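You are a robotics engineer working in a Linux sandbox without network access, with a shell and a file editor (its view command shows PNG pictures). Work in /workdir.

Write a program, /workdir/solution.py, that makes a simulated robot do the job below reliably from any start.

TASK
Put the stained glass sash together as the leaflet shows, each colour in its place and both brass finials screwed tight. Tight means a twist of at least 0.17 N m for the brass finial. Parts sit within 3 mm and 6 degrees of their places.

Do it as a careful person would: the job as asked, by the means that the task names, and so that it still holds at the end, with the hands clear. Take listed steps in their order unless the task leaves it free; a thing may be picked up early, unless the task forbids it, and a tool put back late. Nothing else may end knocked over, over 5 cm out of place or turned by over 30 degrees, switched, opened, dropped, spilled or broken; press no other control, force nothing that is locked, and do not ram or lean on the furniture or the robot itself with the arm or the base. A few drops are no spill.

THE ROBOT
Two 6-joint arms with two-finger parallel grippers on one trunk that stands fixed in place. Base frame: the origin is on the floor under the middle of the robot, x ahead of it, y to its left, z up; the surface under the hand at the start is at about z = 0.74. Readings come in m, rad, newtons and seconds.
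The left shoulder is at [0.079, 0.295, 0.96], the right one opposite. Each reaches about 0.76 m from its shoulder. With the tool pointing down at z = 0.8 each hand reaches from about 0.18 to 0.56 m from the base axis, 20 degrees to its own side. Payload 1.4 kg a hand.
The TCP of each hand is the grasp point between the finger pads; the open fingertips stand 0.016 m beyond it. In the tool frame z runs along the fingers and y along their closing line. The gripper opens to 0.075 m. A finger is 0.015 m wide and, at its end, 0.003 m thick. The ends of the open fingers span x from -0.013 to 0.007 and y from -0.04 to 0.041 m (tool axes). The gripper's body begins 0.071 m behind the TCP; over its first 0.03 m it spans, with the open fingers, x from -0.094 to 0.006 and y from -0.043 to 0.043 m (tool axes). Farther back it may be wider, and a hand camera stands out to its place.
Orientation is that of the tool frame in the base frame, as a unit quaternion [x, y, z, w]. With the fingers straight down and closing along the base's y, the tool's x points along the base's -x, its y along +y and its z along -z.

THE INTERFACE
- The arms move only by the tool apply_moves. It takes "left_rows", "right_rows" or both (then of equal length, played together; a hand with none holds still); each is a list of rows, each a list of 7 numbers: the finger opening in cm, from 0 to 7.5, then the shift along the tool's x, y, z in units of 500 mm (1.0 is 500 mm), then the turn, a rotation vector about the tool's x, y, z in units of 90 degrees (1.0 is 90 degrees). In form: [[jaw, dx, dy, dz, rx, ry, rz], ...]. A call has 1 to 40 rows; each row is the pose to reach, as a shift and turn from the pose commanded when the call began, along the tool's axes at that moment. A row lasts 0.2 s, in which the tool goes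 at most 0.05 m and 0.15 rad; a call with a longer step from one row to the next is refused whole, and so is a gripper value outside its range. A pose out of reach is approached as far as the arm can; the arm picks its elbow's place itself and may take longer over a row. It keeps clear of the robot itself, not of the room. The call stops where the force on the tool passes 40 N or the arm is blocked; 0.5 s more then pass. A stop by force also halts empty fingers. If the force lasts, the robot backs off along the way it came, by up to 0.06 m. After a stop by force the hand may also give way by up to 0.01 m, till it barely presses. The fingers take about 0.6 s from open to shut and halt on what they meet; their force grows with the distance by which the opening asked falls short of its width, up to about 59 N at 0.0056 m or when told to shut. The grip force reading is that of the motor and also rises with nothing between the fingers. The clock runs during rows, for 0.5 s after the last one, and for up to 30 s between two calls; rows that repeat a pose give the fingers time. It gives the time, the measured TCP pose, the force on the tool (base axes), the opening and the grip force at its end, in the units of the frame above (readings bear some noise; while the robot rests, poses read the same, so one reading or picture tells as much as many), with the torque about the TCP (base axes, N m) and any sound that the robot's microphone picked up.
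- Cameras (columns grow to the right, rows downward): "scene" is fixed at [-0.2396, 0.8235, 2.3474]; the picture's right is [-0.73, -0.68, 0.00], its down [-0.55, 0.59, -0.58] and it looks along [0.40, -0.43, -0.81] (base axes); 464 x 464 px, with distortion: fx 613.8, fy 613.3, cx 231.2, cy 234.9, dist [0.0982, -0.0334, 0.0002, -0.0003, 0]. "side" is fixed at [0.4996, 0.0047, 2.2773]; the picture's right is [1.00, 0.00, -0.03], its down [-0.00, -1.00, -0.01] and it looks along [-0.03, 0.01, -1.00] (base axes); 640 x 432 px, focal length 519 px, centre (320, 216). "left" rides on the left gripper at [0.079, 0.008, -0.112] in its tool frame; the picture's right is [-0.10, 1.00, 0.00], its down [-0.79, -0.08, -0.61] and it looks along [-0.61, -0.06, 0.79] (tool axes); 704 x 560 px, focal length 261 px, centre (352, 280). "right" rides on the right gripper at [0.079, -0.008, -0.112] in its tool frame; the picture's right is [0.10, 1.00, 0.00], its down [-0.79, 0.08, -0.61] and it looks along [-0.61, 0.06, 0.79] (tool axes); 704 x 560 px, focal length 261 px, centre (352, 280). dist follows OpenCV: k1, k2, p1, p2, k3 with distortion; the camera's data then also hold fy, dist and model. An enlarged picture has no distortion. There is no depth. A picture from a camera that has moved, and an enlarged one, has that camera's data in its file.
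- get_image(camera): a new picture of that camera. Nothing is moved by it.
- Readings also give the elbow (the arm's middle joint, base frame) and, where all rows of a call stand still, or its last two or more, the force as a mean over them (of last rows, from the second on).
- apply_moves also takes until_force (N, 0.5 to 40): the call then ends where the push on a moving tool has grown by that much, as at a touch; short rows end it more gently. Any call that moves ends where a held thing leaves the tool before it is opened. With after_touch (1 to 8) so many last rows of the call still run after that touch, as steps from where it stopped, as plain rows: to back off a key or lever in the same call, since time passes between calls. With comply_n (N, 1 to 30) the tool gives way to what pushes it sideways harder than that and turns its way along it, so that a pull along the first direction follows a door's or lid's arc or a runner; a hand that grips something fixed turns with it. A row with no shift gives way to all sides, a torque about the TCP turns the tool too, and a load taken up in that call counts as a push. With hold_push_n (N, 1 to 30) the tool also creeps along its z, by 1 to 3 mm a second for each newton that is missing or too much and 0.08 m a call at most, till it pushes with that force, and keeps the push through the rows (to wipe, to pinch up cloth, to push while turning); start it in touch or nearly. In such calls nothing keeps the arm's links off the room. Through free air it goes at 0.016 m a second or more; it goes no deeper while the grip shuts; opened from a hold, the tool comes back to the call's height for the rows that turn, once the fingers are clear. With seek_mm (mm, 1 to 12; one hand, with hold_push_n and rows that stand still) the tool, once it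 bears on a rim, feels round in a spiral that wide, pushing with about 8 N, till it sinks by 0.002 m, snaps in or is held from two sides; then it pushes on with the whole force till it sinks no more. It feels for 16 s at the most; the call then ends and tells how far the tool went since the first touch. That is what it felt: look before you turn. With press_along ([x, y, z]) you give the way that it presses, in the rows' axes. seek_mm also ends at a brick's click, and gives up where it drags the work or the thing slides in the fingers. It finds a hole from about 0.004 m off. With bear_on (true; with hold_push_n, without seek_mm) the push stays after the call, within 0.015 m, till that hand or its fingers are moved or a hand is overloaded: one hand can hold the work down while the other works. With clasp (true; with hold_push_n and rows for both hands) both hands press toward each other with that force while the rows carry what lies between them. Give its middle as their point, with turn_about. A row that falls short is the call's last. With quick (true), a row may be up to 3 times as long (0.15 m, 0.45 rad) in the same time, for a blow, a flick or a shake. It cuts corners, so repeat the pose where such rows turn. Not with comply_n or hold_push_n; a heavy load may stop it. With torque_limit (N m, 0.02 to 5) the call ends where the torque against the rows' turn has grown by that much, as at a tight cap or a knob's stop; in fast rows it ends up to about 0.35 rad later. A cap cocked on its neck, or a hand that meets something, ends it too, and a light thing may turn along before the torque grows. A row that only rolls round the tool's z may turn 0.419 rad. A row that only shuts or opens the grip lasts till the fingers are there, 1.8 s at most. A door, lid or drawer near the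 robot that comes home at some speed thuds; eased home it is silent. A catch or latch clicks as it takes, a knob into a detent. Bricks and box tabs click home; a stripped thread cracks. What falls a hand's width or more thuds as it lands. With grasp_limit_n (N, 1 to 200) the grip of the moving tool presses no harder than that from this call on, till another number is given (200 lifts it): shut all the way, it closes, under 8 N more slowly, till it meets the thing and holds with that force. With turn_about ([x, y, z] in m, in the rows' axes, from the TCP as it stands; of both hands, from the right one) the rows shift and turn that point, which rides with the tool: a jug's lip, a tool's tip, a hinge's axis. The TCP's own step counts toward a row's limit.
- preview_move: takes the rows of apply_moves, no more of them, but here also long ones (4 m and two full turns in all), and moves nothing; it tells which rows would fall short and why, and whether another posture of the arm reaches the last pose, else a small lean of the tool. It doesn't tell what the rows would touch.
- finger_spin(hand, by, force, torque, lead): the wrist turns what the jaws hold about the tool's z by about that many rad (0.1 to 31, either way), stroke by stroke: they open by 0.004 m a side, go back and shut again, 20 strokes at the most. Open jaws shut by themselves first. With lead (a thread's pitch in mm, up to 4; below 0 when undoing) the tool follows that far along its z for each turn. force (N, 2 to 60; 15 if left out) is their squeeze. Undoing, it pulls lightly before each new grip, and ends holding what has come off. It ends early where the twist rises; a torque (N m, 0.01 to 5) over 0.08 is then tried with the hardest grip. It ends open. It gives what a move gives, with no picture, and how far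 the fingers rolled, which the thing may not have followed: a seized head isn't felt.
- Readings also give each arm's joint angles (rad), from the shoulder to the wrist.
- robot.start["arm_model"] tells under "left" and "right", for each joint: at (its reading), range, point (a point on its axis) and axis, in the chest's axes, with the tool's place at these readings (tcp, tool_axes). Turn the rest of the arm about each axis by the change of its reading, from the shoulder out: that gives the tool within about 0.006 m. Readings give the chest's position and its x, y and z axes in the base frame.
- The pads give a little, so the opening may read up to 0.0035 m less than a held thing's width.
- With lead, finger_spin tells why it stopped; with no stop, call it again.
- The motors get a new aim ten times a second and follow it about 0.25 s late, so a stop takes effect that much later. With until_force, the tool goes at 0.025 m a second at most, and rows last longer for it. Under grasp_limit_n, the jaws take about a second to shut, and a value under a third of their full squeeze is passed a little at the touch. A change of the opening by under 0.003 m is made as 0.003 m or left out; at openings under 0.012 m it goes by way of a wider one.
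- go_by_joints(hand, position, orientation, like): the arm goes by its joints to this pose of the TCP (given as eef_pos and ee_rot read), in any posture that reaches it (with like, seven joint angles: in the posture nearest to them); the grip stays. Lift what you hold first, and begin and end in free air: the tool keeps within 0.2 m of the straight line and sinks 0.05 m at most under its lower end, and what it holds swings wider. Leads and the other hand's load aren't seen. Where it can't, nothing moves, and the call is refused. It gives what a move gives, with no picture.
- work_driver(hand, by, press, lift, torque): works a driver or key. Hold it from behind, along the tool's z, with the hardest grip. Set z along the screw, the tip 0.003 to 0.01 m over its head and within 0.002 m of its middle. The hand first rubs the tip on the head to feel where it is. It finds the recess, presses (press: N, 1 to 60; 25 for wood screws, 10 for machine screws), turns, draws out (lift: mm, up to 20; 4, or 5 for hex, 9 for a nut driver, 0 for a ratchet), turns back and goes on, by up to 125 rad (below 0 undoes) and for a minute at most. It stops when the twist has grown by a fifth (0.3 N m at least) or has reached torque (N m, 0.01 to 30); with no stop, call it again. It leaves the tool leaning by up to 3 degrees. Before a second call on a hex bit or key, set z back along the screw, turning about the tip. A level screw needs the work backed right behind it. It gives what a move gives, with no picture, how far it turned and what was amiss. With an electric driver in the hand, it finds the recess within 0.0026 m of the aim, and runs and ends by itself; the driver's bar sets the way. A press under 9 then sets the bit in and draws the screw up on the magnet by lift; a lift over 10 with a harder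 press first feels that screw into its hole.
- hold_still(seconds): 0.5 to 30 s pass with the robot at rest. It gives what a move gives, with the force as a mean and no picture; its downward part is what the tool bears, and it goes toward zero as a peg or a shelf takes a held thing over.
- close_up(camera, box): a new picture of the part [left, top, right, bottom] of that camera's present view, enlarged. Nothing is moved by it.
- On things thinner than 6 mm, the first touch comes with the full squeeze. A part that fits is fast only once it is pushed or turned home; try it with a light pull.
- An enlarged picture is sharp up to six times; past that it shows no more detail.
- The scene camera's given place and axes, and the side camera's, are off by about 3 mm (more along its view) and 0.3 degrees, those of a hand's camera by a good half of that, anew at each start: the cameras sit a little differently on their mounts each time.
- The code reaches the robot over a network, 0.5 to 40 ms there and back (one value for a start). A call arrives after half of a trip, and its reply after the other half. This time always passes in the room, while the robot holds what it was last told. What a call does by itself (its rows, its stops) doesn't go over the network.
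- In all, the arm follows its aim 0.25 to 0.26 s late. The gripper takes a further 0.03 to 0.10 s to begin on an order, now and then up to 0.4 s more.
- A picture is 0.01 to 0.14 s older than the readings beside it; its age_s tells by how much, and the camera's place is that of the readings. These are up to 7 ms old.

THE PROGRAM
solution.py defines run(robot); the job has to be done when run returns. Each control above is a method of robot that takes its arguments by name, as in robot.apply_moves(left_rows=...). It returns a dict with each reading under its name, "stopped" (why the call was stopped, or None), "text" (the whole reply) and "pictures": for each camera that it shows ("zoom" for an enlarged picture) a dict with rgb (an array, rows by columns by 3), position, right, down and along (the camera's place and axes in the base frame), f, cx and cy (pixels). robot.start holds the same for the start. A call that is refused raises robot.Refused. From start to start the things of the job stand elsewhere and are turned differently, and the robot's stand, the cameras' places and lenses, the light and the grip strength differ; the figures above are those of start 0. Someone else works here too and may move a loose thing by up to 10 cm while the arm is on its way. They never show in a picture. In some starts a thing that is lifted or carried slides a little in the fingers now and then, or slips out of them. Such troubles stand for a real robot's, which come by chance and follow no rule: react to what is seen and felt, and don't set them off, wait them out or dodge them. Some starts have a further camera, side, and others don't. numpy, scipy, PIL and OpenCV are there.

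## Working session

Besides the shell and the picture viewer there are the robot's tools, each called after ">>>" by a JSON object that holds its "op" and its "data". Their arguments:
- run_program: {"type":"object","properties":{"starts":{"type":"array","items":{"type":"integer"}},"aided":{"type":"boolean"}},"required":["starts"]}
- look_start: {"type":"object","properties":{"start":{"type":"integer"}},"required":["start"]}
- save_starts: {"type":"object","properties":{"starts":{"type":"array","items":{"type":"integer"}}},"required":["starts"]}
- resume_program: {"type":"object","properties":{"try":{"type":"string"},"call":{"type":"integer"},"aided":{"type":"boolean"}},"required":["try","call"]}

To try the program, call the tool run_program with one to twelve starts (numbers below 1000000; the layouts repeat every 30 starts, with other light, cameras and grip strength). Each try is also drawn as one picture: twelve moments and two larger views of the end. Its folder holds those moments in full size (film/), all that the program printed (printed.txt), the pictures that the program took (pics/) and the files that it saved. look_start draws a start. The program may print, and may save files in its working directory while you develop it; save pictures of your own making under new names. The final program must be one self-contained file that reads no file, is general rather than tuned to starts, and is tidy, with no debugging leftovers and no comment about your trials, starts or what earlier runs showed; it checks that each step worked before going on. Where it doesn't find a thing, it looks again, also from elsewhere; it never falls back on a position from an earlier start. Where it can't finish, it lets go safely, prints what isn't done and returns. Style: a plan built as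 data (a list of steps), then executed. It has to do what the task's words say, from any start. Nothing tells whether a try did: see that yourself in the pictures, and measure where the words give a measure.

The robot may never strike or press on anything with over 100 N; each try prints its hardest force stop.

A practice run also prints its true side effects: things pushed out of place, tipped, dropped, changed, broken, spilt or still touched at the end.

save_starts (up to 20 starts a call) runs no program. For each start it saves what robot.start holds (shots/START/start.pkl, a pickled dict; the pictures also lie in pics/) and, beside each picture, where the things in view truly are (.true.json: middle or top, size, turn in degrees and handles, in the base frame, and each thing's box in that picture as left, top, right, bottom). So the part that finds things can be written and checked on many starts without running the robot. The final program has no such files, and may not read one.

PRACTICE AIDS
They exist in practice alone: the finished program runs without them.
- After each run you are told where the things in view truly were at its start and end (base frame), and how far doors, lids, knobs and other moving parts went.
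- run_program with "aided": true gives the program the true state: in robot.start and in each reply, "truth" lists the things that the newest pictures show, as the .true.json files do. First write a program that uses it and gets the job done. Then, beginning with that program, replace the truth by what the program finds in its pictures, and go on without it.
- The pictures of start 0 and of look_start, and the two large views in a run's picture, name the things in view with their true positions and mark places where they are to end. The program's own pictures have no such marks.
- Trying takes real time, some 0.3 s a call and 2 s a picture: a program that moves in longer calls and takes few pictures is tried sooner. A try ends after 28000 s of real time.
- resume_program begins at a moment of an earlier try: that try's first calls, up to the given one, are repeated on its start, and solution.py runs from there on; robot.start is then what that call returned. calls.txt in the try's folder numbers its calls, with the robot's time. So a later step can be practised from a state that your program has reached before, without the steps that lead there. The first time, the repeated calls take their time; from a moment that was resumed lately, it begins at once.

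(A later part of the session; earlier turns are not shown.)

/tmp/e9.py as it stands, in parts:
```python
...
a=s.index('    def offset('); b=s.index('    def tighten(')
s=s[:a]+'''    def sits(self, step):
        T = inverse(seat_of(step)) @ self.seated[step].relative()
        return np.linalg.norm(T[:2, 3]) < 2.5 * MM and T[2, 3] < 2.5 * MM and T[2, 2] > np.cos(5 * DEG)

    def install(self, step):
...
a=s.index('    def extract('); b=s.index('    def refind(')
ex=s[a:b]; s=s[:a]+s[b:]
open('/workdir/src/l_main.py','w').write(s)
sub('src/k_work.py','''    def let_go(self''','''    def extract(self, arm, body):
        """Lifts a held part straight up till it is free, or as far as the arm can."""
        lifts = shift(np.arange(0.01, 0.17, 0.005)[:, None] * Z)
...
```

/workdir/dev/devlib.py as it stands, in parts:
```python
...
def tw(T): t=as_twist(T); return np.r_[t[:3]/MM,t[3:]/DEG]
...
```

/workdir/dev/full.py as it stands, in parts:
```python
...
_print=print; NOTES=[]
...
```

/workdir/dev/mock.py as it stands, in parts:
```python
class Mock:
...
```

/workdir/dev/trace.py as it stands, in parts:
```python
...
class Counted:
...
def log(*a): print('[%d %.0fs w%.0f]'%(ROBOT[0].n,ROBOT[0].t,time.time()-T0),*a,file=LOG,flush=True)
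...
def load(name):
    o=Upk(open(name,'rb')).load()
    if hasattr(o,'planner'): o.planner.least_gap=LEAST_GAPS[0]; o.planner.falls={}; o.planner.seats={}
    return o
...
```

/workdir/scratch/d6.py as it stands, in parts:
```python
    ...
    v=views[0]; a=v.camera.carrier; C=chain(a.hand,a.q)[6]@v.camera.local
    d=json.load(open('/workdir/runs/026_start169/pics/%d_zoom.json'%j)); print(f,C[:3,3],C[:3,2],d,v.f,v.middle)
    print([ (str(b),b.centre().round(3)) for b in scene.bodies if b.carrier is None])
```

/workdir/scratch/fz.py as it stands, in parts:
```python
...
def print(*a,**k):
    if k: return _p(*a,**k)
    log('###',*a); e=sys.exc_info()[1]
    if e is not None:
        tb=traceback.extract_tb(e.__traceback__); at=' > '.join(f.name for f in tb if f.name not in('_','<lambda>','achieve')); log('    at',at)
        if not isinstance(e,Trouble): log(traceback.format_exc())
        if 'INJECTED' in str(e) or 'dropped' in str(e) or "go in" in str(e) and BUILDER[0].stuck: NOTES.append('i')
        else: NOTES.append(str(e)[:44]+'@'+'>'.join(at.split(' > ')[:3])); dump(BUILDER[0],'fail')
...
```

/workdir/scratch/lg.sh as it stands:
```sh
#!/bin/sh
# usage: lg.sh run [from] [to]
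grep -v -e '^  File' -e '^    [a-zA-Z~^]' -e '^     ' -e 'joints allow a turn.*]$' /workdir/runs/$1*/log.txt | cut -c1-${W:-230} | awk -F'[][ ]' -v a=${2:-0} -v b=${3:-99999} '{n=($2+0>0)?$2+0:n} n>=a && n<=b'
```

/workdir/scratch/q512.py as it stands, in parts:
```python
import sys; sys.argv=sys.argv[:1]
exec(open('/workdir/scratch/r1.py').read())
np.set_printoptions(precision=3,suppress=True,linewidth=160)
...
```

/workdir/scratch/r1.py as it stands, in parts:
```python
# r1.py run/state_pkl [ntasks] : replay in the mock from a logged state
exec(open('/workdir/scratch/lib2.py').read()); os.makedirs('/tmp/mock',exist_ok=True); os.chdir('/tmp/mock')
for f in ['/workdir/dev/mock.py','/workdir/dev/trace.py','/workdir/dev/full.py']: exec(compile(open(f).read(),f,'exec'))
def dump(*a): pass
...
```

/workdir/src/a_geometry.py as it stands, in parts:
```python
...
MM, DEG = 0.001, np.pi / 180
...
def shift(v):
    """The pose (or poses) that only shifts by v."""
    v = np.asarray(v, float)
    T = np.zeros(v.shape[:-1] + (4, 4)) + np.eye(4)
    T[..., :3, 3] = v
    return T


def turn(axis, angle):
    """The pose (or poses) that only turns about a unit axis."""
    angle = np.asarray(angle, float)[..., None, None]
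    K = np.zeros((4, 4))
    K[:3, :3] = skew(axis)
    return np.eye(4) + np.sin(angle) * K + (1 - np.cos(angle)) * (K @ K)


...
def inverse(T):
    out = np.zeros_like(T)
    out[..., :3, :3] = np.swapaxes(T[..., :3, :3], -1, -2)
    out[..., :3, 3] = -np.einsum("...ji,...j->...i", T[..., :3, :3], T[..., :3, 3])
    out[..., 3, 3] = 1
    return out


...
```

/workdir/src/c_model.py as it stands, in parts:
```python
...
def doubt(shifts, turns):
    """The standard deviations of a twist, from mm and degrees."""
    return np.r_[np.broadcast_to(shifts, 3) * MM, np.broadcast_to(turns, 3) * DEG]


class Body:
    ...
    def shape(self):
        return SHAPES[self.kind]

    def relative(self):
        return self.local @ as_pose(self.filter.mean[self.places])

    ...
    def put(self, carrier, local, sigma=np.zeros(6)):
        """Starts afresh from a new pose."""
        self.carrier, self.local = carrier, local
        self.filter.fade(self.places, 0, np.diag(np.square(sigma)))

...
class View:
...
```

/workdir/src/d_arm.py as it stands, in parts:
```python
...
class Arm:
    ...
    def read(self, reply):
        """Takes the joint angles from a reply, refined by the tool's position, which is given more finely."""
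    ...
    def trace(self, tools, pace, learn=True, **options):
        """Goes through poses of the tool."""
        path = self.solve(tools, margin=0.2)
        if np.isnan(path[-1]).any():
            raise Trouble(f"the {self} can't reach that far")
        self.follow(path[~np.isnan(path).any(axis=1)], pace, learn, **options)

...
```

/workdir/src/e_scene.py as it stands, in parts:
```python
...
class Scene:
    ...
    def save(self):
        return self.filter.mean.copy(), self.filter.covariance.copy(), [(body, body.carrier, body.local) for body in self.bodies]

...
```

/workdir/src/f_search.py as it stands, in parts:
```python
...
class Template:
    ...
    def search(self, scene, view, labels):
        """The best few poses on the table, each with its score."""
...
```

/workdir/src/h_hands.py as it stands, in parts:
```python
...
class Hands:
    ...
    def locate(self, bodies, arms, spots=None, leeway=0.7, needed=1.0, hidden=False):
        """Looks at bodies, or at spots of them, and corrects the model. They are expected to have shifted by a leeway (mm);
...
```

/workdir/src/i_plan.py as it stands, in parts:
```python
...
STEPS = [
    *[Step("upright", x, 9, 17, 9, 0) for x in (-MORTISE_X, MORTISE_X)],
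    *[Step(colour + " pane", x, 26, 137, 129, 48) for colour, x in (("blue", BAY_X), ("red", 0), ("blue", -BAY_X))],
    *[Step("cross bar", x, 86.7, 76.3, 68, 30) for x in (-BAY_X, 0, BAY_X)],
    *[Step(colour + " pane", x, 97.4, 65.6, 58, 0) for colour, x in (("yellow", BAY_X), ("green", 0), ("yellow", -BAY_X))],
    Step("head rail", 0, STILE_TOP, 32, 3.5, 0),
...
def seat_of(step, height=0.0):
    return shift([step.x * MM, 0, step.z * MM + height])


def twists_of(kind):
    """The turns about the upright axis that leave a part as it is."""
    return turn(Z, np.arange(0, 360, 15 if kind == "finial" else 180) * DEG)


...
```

View /workdir/scratch/a.png

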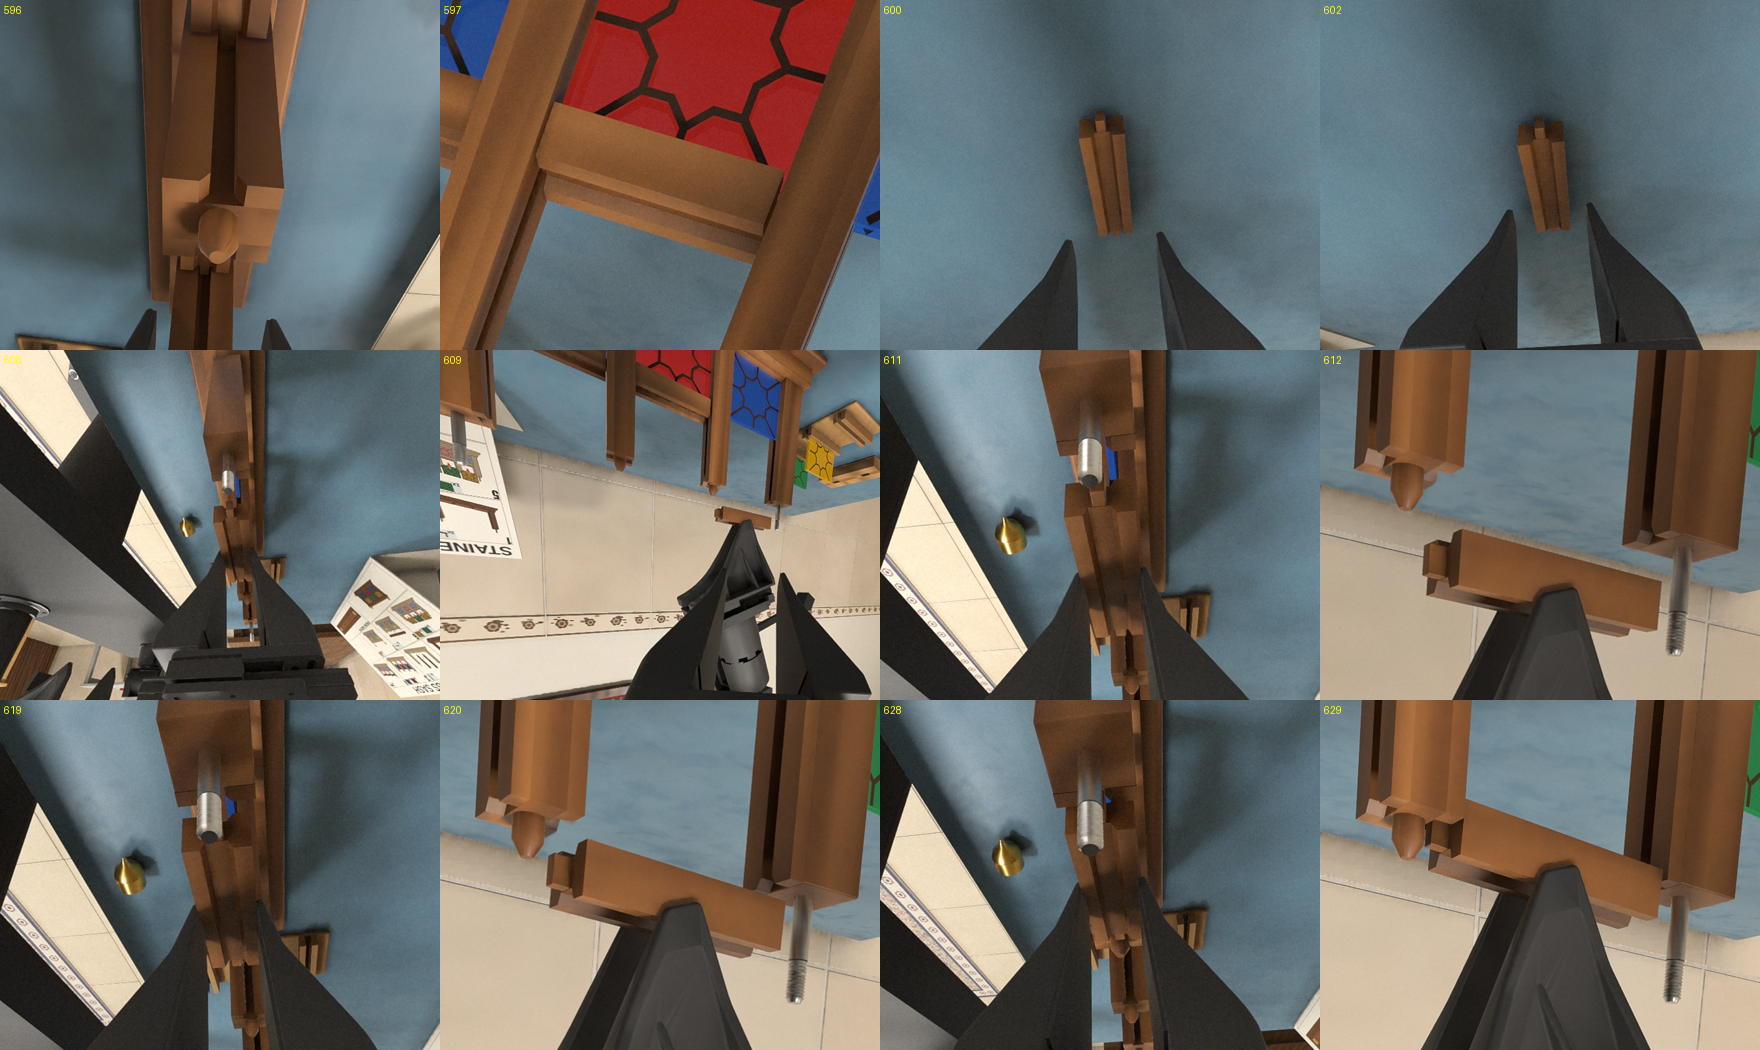

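```bash
cd /workdir; cat > scratch/cp.py <<'E'
# cp.py run_dir from to : montage of the pictures taken by calls from..to
import sys,glob
from PIL import Image, ImageDraw
d='/workdir/runs/'+sys.argv[1]; a,b=map(int,sys.argv[2:4])
calls=[int(l.split()[0]) for l in open(d+'/calls.txt') if 'close_up' in l or 'get_image' in l]
fs=sorted((f for f in glob.glob(d+'/pics/*.png') if not f.split('/')[-1].startswith('000_')),key=lambda f:int(f.split('/')[-1].split('_')[0]))
print(len(calls),len(fs)); sel=[(c,f) for c,f in zip(calls,fs) if a<=c<=b][:12]
im=Image.new('RGB',(1760,350*((len(sel)+3)//4)))
for k,(c,f) in enumerate(sel):
    p=Image.open(f).convert('RGB').resize((440,350)); ImageDraw.Draw(p).text((4,4),'%d %s'%(c,f.split('/')[-1]),fill='yellow'); im.paste(p,(440*(k%4),350*(k//4)))
im.save('/workdir/scratch/a.png')
E
python scratch/cp.py 045_start522 575 605
```

```text
330 330
```

View /workdir/scratch/a.png

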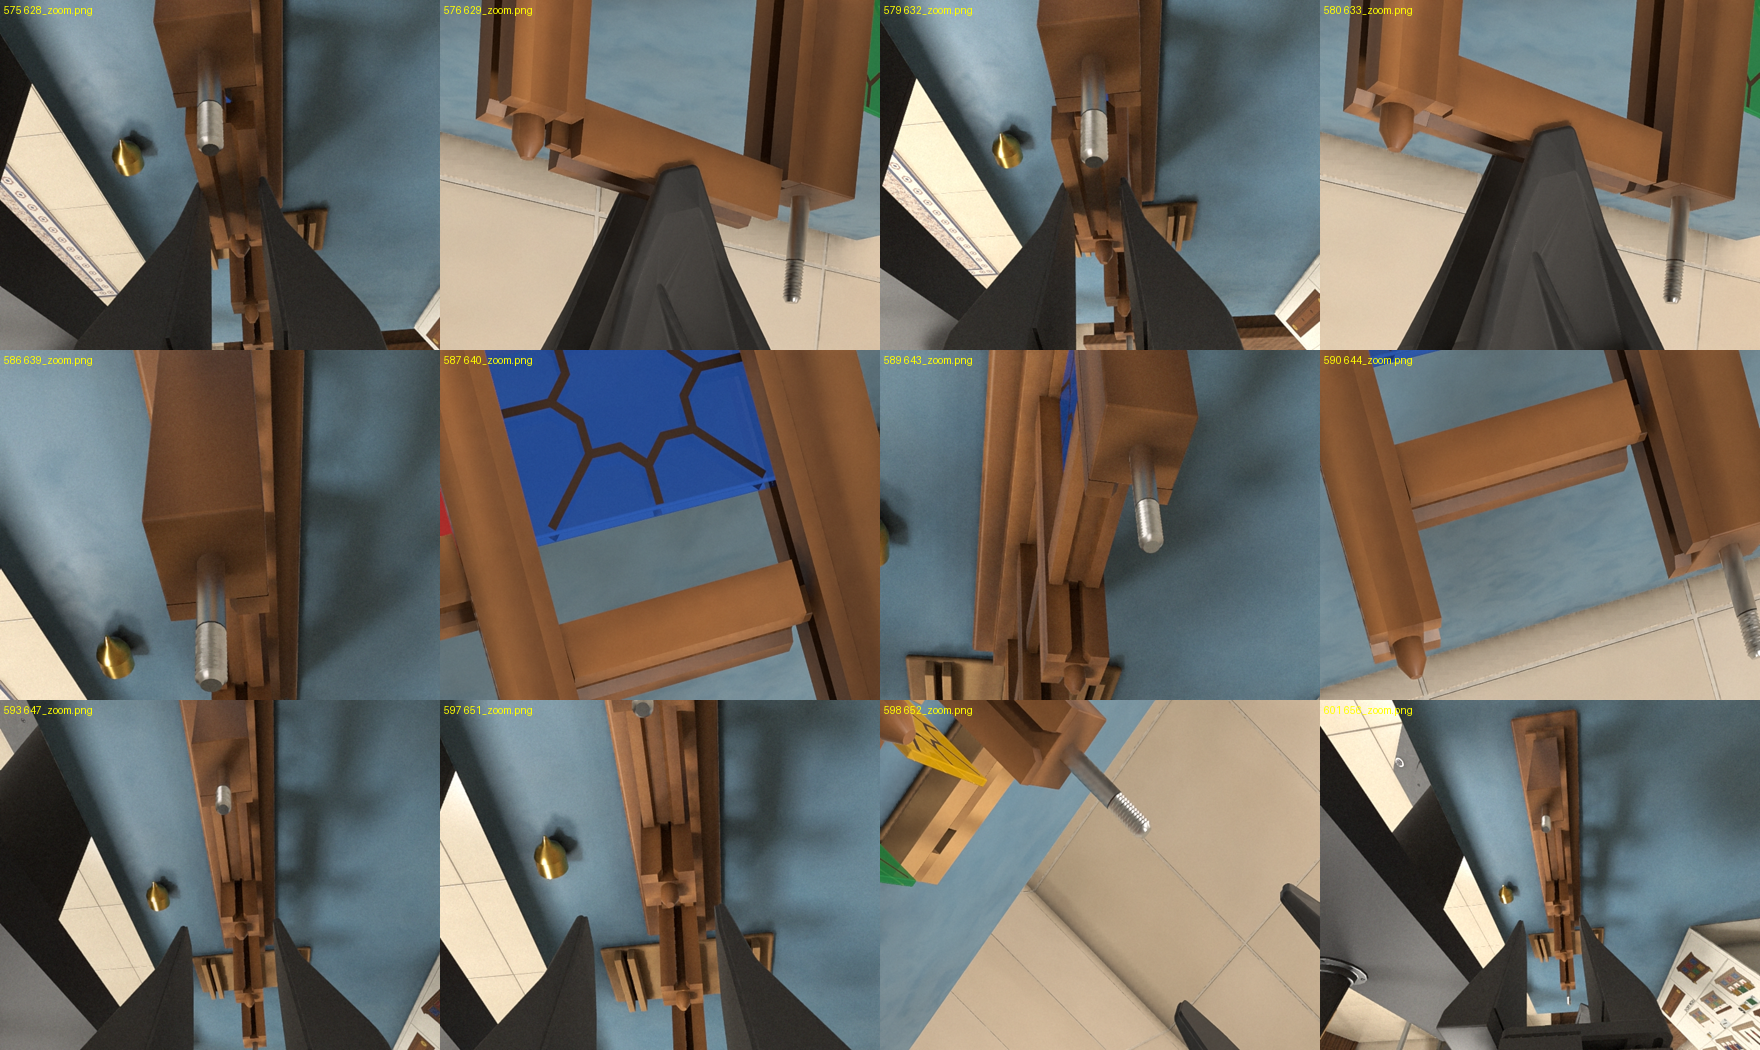

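```bash
cd /workdir; python - <<'E'
import re,glob,collections,numpy as np
D=collections.defaultdict(list)
for run in ('038','040','041','042','043','045'):
    for f in sorted(glob.glob('runs/%s_start*/log.txt'%run)):
        kind='';L=open(f).read().split('\n')
        for i,l in enumerate(L):
            m=re.search(r'\] take (.*?) (left|right) hand',l)
            if m: kind=m.group(1).replace('blue ','').replace('red ','').replace('yellow','upper').replace('green','upper')
            if ' lower ' in l:
                st=re.findall(r'([GP]?)\(([-\d.]+) ([-\d.]+) ([-\d.]+)\)',l)
                if st: D[kind].append((abs(float(st[-1][1])),abs(float(st[-1][2])),f[5:17],l[:130],L[i+1][-48:]))
for k,v in D.items():
    a=np.array([x[:2] for x in v]); print(k,len(v),'x pct',np.percentile(a[:,0],[50,90,99,100]).round(1),'y',np.percentile(a[:,1],[50,90,99,100]).round(1))
    for x in sorted(v,reverse=True)[:6 if k=='cross bar' else 2]: print('    ',*x[2:])
E
grep -n -A32 'def steer' src/d_arm.py; grep -n -A12 'def glide' src/d_arm.py
```

```text
upright 97 x pct [0.3 0.7 2.  3.1] y [0.3 0.7 1.2 1.4]
     041_start408 [151 281s w625]   lower True G(-3.1 0.1 0.7) [-0.3  0.1 -0.4] lr upright 0.64 d[-0.5 -0.3 -0.1  0.   0.  -0.5]
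     045_start526 [145 260s w603]   lower True G(-2.0 0.1 1.0) [-0.1 -0.1 -0.1] lr upright 0.65 d[-0.4 -0.3 -0.   0.   0.1  0.1]
pane 134 x pct [0.3 1.1 3.5 3.9] y [0.4 0.9 1.8 2.1]
     043_start516 [245 400s w746]   lower True G(-1.8 -0.6 89.0) G(-0.4 1.0 48.6) G(-0.2 -0.1 41.8) G(-0.3 -0.1 41.2) P(-3.9 2.1 34.0) [0.3 0.9 0. ] l red pane 0.64 d[-0.2 -0.7 -0.  -0.6  0.2  0.1]
     040_start426 [260 404s w1276]   lower True G(0.0 0.4 85.9) G(0.6 0.2 49.0) G(0.3 -0.6 44.9) G(0.4 -0.4 44.5) P(-3.8 2.0 37.1) [ 0.2  0.6 -0.2] l red pane 0.71 d[-0.  -0.1  0.2 -0.6  0.1  0. ]
cross bar 132 x pct [0.4 1.3 3.6 4.2] y [0.4 0.9 2.6 3.6]
     045_start522 [581 1023s w1898]   lower True G(-4.2 1.3 30.0) [ 0.2  0.2 -0.3] /0.46/0.06/0.05 d[-2.1 -0.  49.   0.2  0.7 -0.5]
     043_start517 [309 484s w924]   lower True G(0.1 0.0 27.6) G(-0.2 -0.0 27.4) P(3.6 0.8 17.6) [ 0.4 -1.3  0.1]  cross bar 0.56 d[ 0.2  0.2  0.2 -0.2  0.   0.2]
     043_start514 [393 634s w1229]   lower True G(-0.6 -0.6 27.1) G(-0.8 -0.8 18.1) G(-1.1 -1.6 17.7) P(-3.5 0.7 7.7) [ 0.7  0.8 -0.1]  cross bar 0.63 d[-0.9  0.5  0.4  0.1 -0.   0.1]
     043_start511 [427 723s w1418]   lower True G(1.2 0.7 30.7) G(0.8 0.9 27.8) G(-1.1 0.7 27.8) P(-2.8 2.6 20.4) [ 0.6  0.6 -0.1]  cross bar 0.56 d[-0.2  0.1  0.2  0.  -0.1  0.4]
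     040_start402 [399 592s w1897]   lower True G(1.4 -0.3 31.1) G(0.9 -0.5 25.5) G(0.8 -0.4 24.9) P(-2.8 2.5 14.3) [ 0.8  1.  -0. ]  cross bar 0.61 d[-0.4 -0.1  0.6  0.1 -0.   0.3]
     045_start522 [503 888s w1671]   lower True G(2.7 0.4 27.4) [-0.1 -0.7  0. ]  cross bar 0.63 d[ 0.4  0.1  0.1  0.  -0.   0.4]
upper pane 132 x pct [0.4 0.9 1.5 1.6] y [0.3 0.8 1.2 1.6]
     041_start445 [551 1055s w2348]   lower True G(-0.3 1.5 15.0) G(1.6 0.6 0.4) [ 0.2 -0.4 -0.1] green pane 0.65 d[-0.3 -0.4  0.5  0.4 -0.  -0.1]
     043_start511 [500 850s w1619]   lower True G(-1.4 0.3 16.4) G(-1.6 -0.2 0.1) [-0.   0.1 -0. ] ellow pane 0.69 d[ 0.7  0.5  0.4  0.2 -0.  -0.3]
head rail 23 x pct [0.3 0.8 1.3 1.3] y [0.4 0.9 1.7 1.8]
     041_start445 [661 1208s w2551]   lower True G(1.3 0.3 -0.7) [ 0.  -0.1 -0.1]  head rail 0.70 d[ 0.9  0.3  0.1 -0.1  0.  -0.1]
     045_start523 [558 839s w1657]   lower True G(-1.1 0.2 0.5) [-0.3  0.  -0. ]  head rail 0.64 d[-0.3  0.   0.1 -0.2  0.  -0.4]
finial 32 x pct [0.2 0.5 1.  1.2] y [0.2 0.6 0.9 0.9]
     040_start426 [754 1252s w3578]   lower True G(1.2 0.9 -0.3) [ 0.4 -0.1  0.1]  lr finial 0.38 d[-0.   0.2 -0.3 -0.1  0.1 -0. ]
     045_start524 [614 965s w1978]   lower True G(-0.2 -0.1 0.8) P(-0.6 -0.2 0.0) [ 0.3 -0.1 -0.1]  rl finial 0.37 d[ 0.1 -0.3 -0.1 -0.1 -0.3 -0. ]
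196:    def steer(self, T, point=(0, 0, 0), yaw_weight=0.04, pace=0.004, learn=True):
197-        """Takes a short step to T. Joints that would have too little to do stay; the others keep the point over its place."""
198-        here, there = apply(self.pose(), [point])[0], apply(T, [point])[0]
199-        weights = np.array([1, 1, 0.15, 0.04, 0.04, yaw_weight])
200-        error = weights * np.r_[there - here, as_twist(T @ inverse(self.pose()))[3:]]
201-        twists = np.array([as_twist(moved) / 1e-4 for moved in self.links(self.q + 1e-4 * np.eye(6))[:, 6] @ inverse(self.pose())])
202-        J = weights[:, None] * (adjoint(shift(-here)) @ twists.T)
203-        free = np.ones(6, bool)
204-        for _ in range(3):
205-            step = np.linalg.solve((J * free).T @ (J * free) + 1e-5 * np.eye(6), (J * free).T @ error)
206-            free &= (np.abs(step) > SMALLEST_STEP) & (self.q + step > JOINT_LOW + FRICTION) & (self.q + step < JOINT_HIGH - FRICTION)
207-        if free.any():
208-            self.follow([self.q + free * (step + PLAY * (np.sign(step) - self.slack))], pace, learn)
209-
210-    def press(self, force, point):
211-        """Pushes with a force at a point of the tool, for a moment, and lets the tool go where it is pushed."""
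212-        at = apply(self.pose(), [point])[0]
213-        torques = (adjoint(shift(-at)) @ joint_twists(self.hand, self.present()))[:3].T @ force
214-        rest = self.q - gravity_load(self.hand, self.present(), self.burden) / STIFFNESS + self.lags.mean(axis=0)
215-        self.send(rest + np.outer([0.5, 1, 1], torques / STIFFNESS))
216-
217-    def miss(self, T, point=(0, 0, 0)):
218-        """The way that a point of the tool still has to go."""
219-        return apply(T, [point])[0] - apply(self.pose(), [point])[0]
220-
221-    def grip(self, opening, force=200):
222-        self.jaw = min(opening, OPEN)
223-        self.send(self.aim[None], grasp_limit_n=force)
192:    def glide(self, T, pace=0.012, learn=True):
193-        """Goes in a straight line."""
194-        self.trace(between(self.pose(), T, 12), pace, learn)
195-
196-    def steer(self, T, point=(0, 0, 0), yaw_weight=0.04, pace=0.004, learn=True):
197-        """Takes a short step to T. Joints that would have too little to do stay; the others keep the point over its place."""
198-        here, there = apply(self.pose(), [point])[0], apply(T, [point])[0]
199-        weights = np.array([1, 1, 0.15, 0.04, 0.04, yaw_weight])
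200-        error = weights * np.r_[there - here, as_twist(T @ inverse(self.pose()))[3:]]
201-        twists = np.array([as_twist(moved) / 1e-4 for moved in self.links(self.q + 1e-4 * np.eye(6))[:, 6] @ inverse(self.pose())])
202-        J = weights[:, None] * (adjoint(shift(-here)) @ twists.T)
203-        free = np.ones(6, bool)
204-        for _ in range(3):
```

```bash
cd /workdir; export OMP_NUM_THREADS=1; grep -n -A16 'class View' src/*.py | head -30; grep -n -A6 'def certainty' src/*.py; cat > scratch/q.py <<'E'
import sys; sys.argv=sys.argv[:1]
exec(open('/workdir/scratch/r1.py').read())
import json; from PIL import Image
np.set_printoptions(precision=1,suppress=True,linewidth=160)
D='/workdir/runs/045_start522/'
def pic(n):
    j=json.load(open(D+'pics/%d_zoom.json'%n)); j['rgb']=np.array(Image.open(D+'pics/%d_zoom.png'%n).convert('RGB')); return j
_op=other_poses
for xd in (0.7,1.5,2.5):
  def other_poses(body):
    local, radius, centre = body.relative(), body.shape.radius, shift(body.shape.centre)
    slants = centre @ turn(Y, np.array([0, -20, 20]) * DEG) @ inverse(centre)
    return [(shift(rise * Z) @ local @ slant, doubt([xd, 0.3, 4], [0.7, 0.3 / radius, 0.5])) for rise in np.arange(8, 41, 8) * MM for slant in slants]
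  for f,ns in (('fail_0587',(639,640)),):
    m=Mock(12); ROBOT[0]=Counted(m); W=load(D+f+'.pkl'); step=STEPS[7]; part=W.seated[step]
    seat=min(seat_of(step)@twists_of(step.kind),key=lambda T:np.abs(T-part.relative()).sum())
    part.put(W.frame,seat,doubt([.5,.5,3],.7)); it=iter(ns)
    W.picture=lambda cam,*a: View(pic(next(it)),cam)
    try: REAL_LOCATE(W,[part],W.arms,leeway=1.5)
    except Lost: _print('lost')
    _print(xd,f,tw(inverse(seat_of(step))@part.relative()@inverse(inverse(seat_of(step))@seat)))
E
grep -n 'locate' dev/mock.py | head; cat scratch/lib2.py | head -20
```

```text
src/c_model.py:82:class View:
src/c_model.py-83-    def __init__(self, picture, camera):
src/c_model.py-84-        self.camera, self.f, self.rgb = camera, picture["f"], np.ascontiguousarray(picture["rgb"])
src/c_model.py-85-        self.middle, self.size = np.array([picture["cx"], picture["cy"]]) - 0.5, np.array(self.rgb.shape[1::-1])
src/c_model.py-86-
src/c_model.py-87-    def project(self, points):
src/c_model.py-88-        """Pixels and depths of points of the room."""
src/c_model.py-89-        local = apply(inverse(self.camera.pose()), points)
src/c_model.py-90-        return local[..., :2] / np.maximum(local[..., 2:], 1e-3) * self.f + self.middle, local[..., 2]
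src/c_model.py-91-
src/c_model.py-92-    def shows(self, pixels, depths):
src/c_model.py-93-        return (depths > 0.03) & np.all((pixels > 4) & (pixels < self.size - 5), axis=-1)
src/c_model.py-94-
src/c_model.py-95-    def rays(self, pixels):
src/c_model.py-96-        return np.column_stack([(pixels - self.middle) / self.f, np.ones(len(pixels))]) @ self.camera.pose()[:3, :3].T
src/c_model.py-97-
src/c_model.py-98-
src/c_model.py:216:def certainty(supports, body):
src/c_model.py-217-    """From 1 on, a body counts as seen. Brass mirrors what is near it, and so shows fewer edges; of the frame, no more than
src/c_model.py-218-    a stud may show beside the head rail."""
src/c_model.py-219-    share = max(supports.get(body, 0), 0, *[supports[rail] for rail in supports if rail.kind == "head rail" and rail.carrier is body])
src/c_model.py-220-    return share / (SEEN_WELL if body.kind != "finial" else SEEN_AT_ALL if body.carrier else 0.8 * SEEN_WELL)
src/c_model.py-221-
src/c_model.py-222-
import glob
for f in sorted(glob.glob('/workdir/src/[a-y]_*.py'))+['/workdir/dev/devlib.py']: exec(compile(open(f).read(),f,'exec'))
class Stub:
    def __init__(s,n): s.start=pickle.load(open(f'/workdir/shots/{n}/start.pkl','rb'))
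def things(n): return [t for f in glob.glob(f'/workdir/shots/{n}/pics/*.true.json') for t in json.load(open(f))['things']]
```

```bash
cd /workdir; export OMP_NUM_THREADS=1; cat > scratch/q.py <<'E'
exec(open('/workdir/scratch/lib2.py').read())
import json; from PIL import Image
src=open('/workdir/dev/trace.py').read()
np.set_printoptions(precision=1,suppress=True,linewidth=160)
D='/workdir/runs/045_start522/'
os.makedirs('/tmp/mock',exist_ok=True); os.chdir('/tmp/mock')
exec(compile(src,'trace','exec')); ROBOT[0]=type('R',(),dict(n=0,t=0))()
def log(*a): print(*a)
def pic(n):
    j=json.load(open(D+'pics/%d_zoom.json'%n)); j['rgb']=np.array(Image.open(D+'pics/%d_zoom.png'%n).convert('RGB')); return j
for xd in (0.7,1.5,2.5):
  def other_poses(body):
    local, radius, centre = body.relative(), body.shape.radius, shift(body.shape.centre)
    slants = centre @ turn(Y, np.array([0, -20, 20]) * DEG) @ inverse(centre)
    return [(shift(rise * Z) @ local @ slant, doubt([xd, 0.3, 4], [0.7, 0.3 / radius, 0.5])) for rise in np.arange(8, 41, 8) * MM for slant in slants]
  for f,ns in (('fail_0587',(639,640)),):
    W=load(D+f+'.pkl'); step=STEPS[7]; part=W.seated[step]
    seat=min(seat_of(step)@twists_of(step.kind),key=lambda T:np.abs(T-part.relative()).sum())
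    part.put(W.frame,seat,doubt([.5,.5,3],.7)); it=iter(ns)
    W.picture=lambda cam,*a: View(pic(next(it)),cam)
    try: W.locate([part],W.arms,leeway=1.5)
    except Lost: print('lost')
    print(xd,f,1000*(part.relative()[:3,3]-seat[:3,3]))
E
python scratch/q.py 2>&1 | tail -20 | cut -c1-220
```

```text
  look lr cross bar 0.00/0.01/0.05/0.01/0.24/0.22/0.24/0.23/0.05/0.05/0.41/0.40/0.40/0.41/0.39/0.41/0.45/0.05/0.05 d[-0.3 -0.1 49.1 -0.1  0.7 -0.5]
0.7 fail_0587 [-0.3 -0.1 49.1]
  look lr cross bar 0.00/0.01/0.05/0.01/0.24/0.22/0.24/0.23/0.04/0.04/0.41/0.40/0.40/0.40/0.39/0.41/0.45/0.04/0.05 d[-1.2 -0.1 49.1 -0.1  0.8 -0.5]
1.5 fail_0587 [-1.2 -0.1 49.1]
  look lr cross bar 0.00/0.01/0.05/0.01/0.24/0.02/0.24/0.23/0.05/0.04/0.40/0.10/0.41/0.40/0.39/0.41/0.47/0.05/0.05 d[-2.2 -0.  49.1  0.2  0.8 -0.5]
2.5 fail_0587 [-2.2 -0.  49.1]
```

```bash
cd /workdir; W=215 sh scratch/lg.sh 045_start532 470 640 | grep -v settle | cut -c1-215 | head -60; python scratch/cp.py 045_start532 505 570
```

```text
[474 833s w1684]   look rl yellow pane 0.62 d[-0.2 -0.1  0.  -0.1  0.   0. ]; frame 0.57 d[-0.1 -0.2 -0.   0.   0.   0. ]
[482 843s w1699]   enter False (-0.8 -1.0 68.6) (0.9 0.6 65.9) (0.2 -0.8 69.8) (1.9 -0.8 71.3) (0.2 -0.6 67.0) (1.6 0.2 65.1) (-0.6 -1.4 64.9) (1.4 -0.7 64.8) [-0.2 -0.6 -0. ]
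[485 844s w1704]   look rl yellow pane 0.60 d[ 0.1 -0.   0.4 -0.   0.   0. ]; frame 0.55 d[ 0.  0. -0.  0.  0. -0.]
[491 851s w1713]   enter False (1.2 -1.3 67.8) (-1.4 -0.8 67.5) (-1.1 1.2 66.1) (-0.8 1.0 66.5) (-0.2 0.3 66.0) (-0.3 0.4 65.9) [-0.  -0.2 -0.1]
[494 852s w1717]   look rl yellow pane 0.61 d[ 0.1 -0.  -0.3 -0.   0.1 -0. ]; frame 0.53 d[ 0. -0. -0.  0.  0.  0.]
[503 858s w1731]   look rl yellow pane 0.59 d[-0.   0.   0.2 -0.  -0.1 -0. ]; frame 0.56 d[ 0.   0.1  0.  -0.   0.  -0. ]
[505 862s w1737]   enter False (1.3 -1.2 70.6) (1.4 -0.4 68.6) (-0.0 -1.0 68.7) (0.4 -0.6 68.5) (2.6 0.4 66.2) (-0.4 -1.4 65.6) (1.7 -0.4 65.2) P(1.6 -0.5 65.0) P(1.3 0.1 64.7) [-0.  -0.3  0.2]
[508 862s w1743]   look rl yellow pane 0.63 d[ 0.  -0.  -0.2 -0.   0.1  0. ]; frame 0.54 d[-0.1 -0.1 -0.   0.  -0.   0. ]
[517 870s w1758]   look rl yellow pane 0.61 d[ 0.1  0.  -0.   0.  -0.1  0. ]; frame 0.56 d[-0.1 -0.   0.   0.   0.   0. ]
[519 873s w1764]   enter False (-1.7 -0.8 67.5) (-0.8 0.4 67.4) (-2.0 0.1 68.6) (-0.0 1.1 69.5) (-1.4 -0.3 65.6) (-0.3 0.3 66.0) (-1.5 -0.3 65.5) P(-1.3 0.2 66.0) P(-1.3 0.3 65.8) [-0.6 -0.2 -0.1]
[522 874s w1770]   look rl yellow pane 0.62 d[ 0.1  0.   0.3 -0.  -0.   0. ]; frame 0.54 d[ 0.  0.  0. -0.  0. -0.]
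[528 879s w1779]   look rl yellow pane 0.61 d[-0.  -0.  -0.2 -0.   0.  -0. ]; frame 0.55 d[-0.1  0.  -0.   0.  -0.   0. ]
[530 882s w1785]   enter False (-0.6 1.1 67.7) (-0.3 1.2 66.7) (-0.3 1.2 66.7) (-0.3 1.2 66.7) (-0.0 1.8 65.7) (-1.1 0.8 65.6) P(-0.9 1.4 65.7) P(-0.8 1.7 65.6) [-0.2  0.1  0.1]
[533 884s w1790]   look rl yellow pane 0.62 d[ 0.   0.  -0.1  0.  -0.  -0. ]; frame 0.53 d[ 0.1  0.   0.  -0.   0.   0. ]
[538 887s w1799]   look rl yellow pane 0.60 d[-0.   0.   0.5  0.  -0.1  0. ]; frame 0.57 d[ 0.   0.1  0.   0.  -0.  -0. ]
[540 890s w1806]   enter False (1.7 -0.5 65.2) (-0.0 -1.9 64.6) (2.2 -1.0 64.7) P(2.0 -1.0 65.2) P(2.1 -0.5 64.9) [-0.  -0.5  0.1]
[543 891s w1809]   look rl yellow pane 0.61 d[ 0.  -0.  -0.4 -0.   0.1 -0. ]; frame 0.53 d[ 0.1  0.  -0.  -0.  -0.   0. ]
[550 896s w1822]   look rl yellow pane 0.61 d[ 0.1  0.1  0.7  0.  -0.1 -0. ]; frame 0.53 d[ 0.1  0.1  0.  -0.  -0.  -0.1]
[552 900s w1829]   enter False (1.5 -0.3 67.0) (0.9 0.5 67.8) (0.9 0.5 67.8) (0.9 0.5 67.8) (1.8 0.5 65.5) (1.1 -0.5 65.4) (2.7 0.4 65.1) P(2.3 0.8 65.4) P(2.2 1.1 65.3) [ 0.  -0.  -0.1]
[555 901s w1833]   look rl yellow pane 0.55 d[-0.2 -0.  -0.5 -0.   0.  -0. ]; frame 0.53 d[-0.2 -0.1 -0.  -0.  -0.   0. ]
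[565 908s w1847]   look rl yellow pane 0.58 d[ 0.1 -0.  -0.1 -0.   0.   0. ]; frame 0.55 d[-0.1 -0.1 -0.   0.   0.   0. ]
[567 911s w1853]   enter False (-0.2 -0.5 69.8) (-0.6 -0.7 69.7) (-1.7 -0.5 68.9) (-0.2 1.3 69.4) (-2.0 -0.3 69.2) (-0.9 1.5 66.2) (-1.5 1.1 66.0) (-1.5 1.1 66.1) P(-0.9 1.5 65.9) P(-1.1 1.6 65.4) [ 0.4 -0.2  0.1]
[570 912s w1859]   look rl yellow pane 0.59 d[ 0.   0.   0.2  0.  -0.   0. ]; frame 0.53 d[ 0.  0.  0. -0.  0. -0.]
[570 912s w1859] ### Couldn't set in the yellow pane at -87.4 mm yet: the yellow pane doesn't go in.
[570 912s w1859]     at install > transfer > insert
[576 926s w1880]   look rl yellow pane 0.64 d[-0.3  0.  -0.5  0.1  0.1  0.1]; rack 0.62 d[ 0.2 -0.5  0.   0.   0.   0.2]
[582 931s w1888]   look rl yellow pane 0.61 d[ 0.  -0.  -0.  -0.  -0.2  0.1]; rack 0.51 d[ 0.2  0.1  0.  -0.   0.  -0.2]
[589 936s w1896]   look rl yellow pane 0.59 d[-0.1  0.  -0.1  0.   0.2  0. ]; rack 0.49 d[-0.3  0.4 -0.  -0.   0.   0.1]
[590 938s w1898]   enter False (0.7 1.4 19.9) (0.7 1.4 19.9) (0.7 1.4 19.9) (0.7 1.4 19.9) (0.6 -0.9 15.4) (0.7 -1.6 14.1) (0.2 -1.0 14.0) (0.1 -0.9 13.8) P(0.5 0.8 14.8) [ 0.2 -0.1  0.4]
[593 938s w1908]   look rl yellow pane 0.47/0.47/0.47/0.47/0.47/0.23/0.04/0.14 d[ 0.2 -0.2 -0.  -0.2 -0.1  0. ]; rack 0.49/0.49/0.50/0.49/0.49/0.47/0.51/0.50 d[-0.1 -0.1  0.   0.  -0.  -0. ]
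[604 951s w1925]   look rl yellow pane 0.62 d[-0.1  0.2  0.1  0.2  0.1  0. ]; rack 0.50 d[ 0.1  0.1 -0.  -0.   0.   0.1]
[604 951s w1925]   enter True (-0.3 1.0 21.0) (-1.7 -3.0 15.8) (0.7 0.9 19.0) (-1.5 -0.0 19.4) (0.6 0.2 18.4) (-0.6 -1.2 14.0) (1.4 -1.6 10.3) (0.3 -0.6 7.7) (0.5 -0.7 5.0) [ 0.1  0.1 -0.2]
[605 952s w1927]   lower True G(0.2 -1.2 0.6) [-0.3  0.2 -0.2]
[611 957s w1933]   look rl yellow pane 0.61 d[ 0.  -0.6  0.3  0.3 -0.  -0.1]
[611 957s w1933] take yellow pane right hand grasp [  -8.   -0.   70. -179.    0.   16.]  at [ 41.2 -28.9  77.8]
[613 959s w1936]   look r yellow pane 0.56 d[-0.   0.  -0.  -0.1  0.   0. ]
[615 961s w1938]   look r yellow pane 0.57 d[-0.1  0.  -0.   0.1  0.1  0. ]
[617 963s w1940]   width 3.2 force 60
[623 980s w1968]   look rl yellow pane 0.70 d[ 0.3 -0.1  0.1  0.1 -0.2  0. ]; frame 0.59 d[ 0.2  0.  -0.   0.   0.   0. ]
[626 983s w1974]   look rl yellow pane 0.50 d[-0.1  0.   0.1 -0.  -0.  -0.1]; frame 0.54 d[-0.  0.  0.  0.  0. -0.]
[636 992s w1989]   look rl yellow pane 0.50 d[-0.1 -0.  -0.2 -0.   0.1 -0. ]; frame 0.56 d[ 0.  -0.1 -0.   0.  -0.  -0. ]
[636 992s w1989]   enter True (-0.6 0.7 69.7) (0.2 0.0 69.9) (-0.5 -0.2 67.0) (0.4 -0.1 64.5) (-1.1 -1.3 63.0) (-0.4 -0.4 60.4) (0.3 -0.6 59.4) (0.4 -0.7 57.3) [-0.  -0.4 -0.3]
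[638 997s w1999]   lower True G(0.0 0.3 16.2) G(0.2 -0.4 0.4) [ 0.  -0.1 -0.1]
311 311
```

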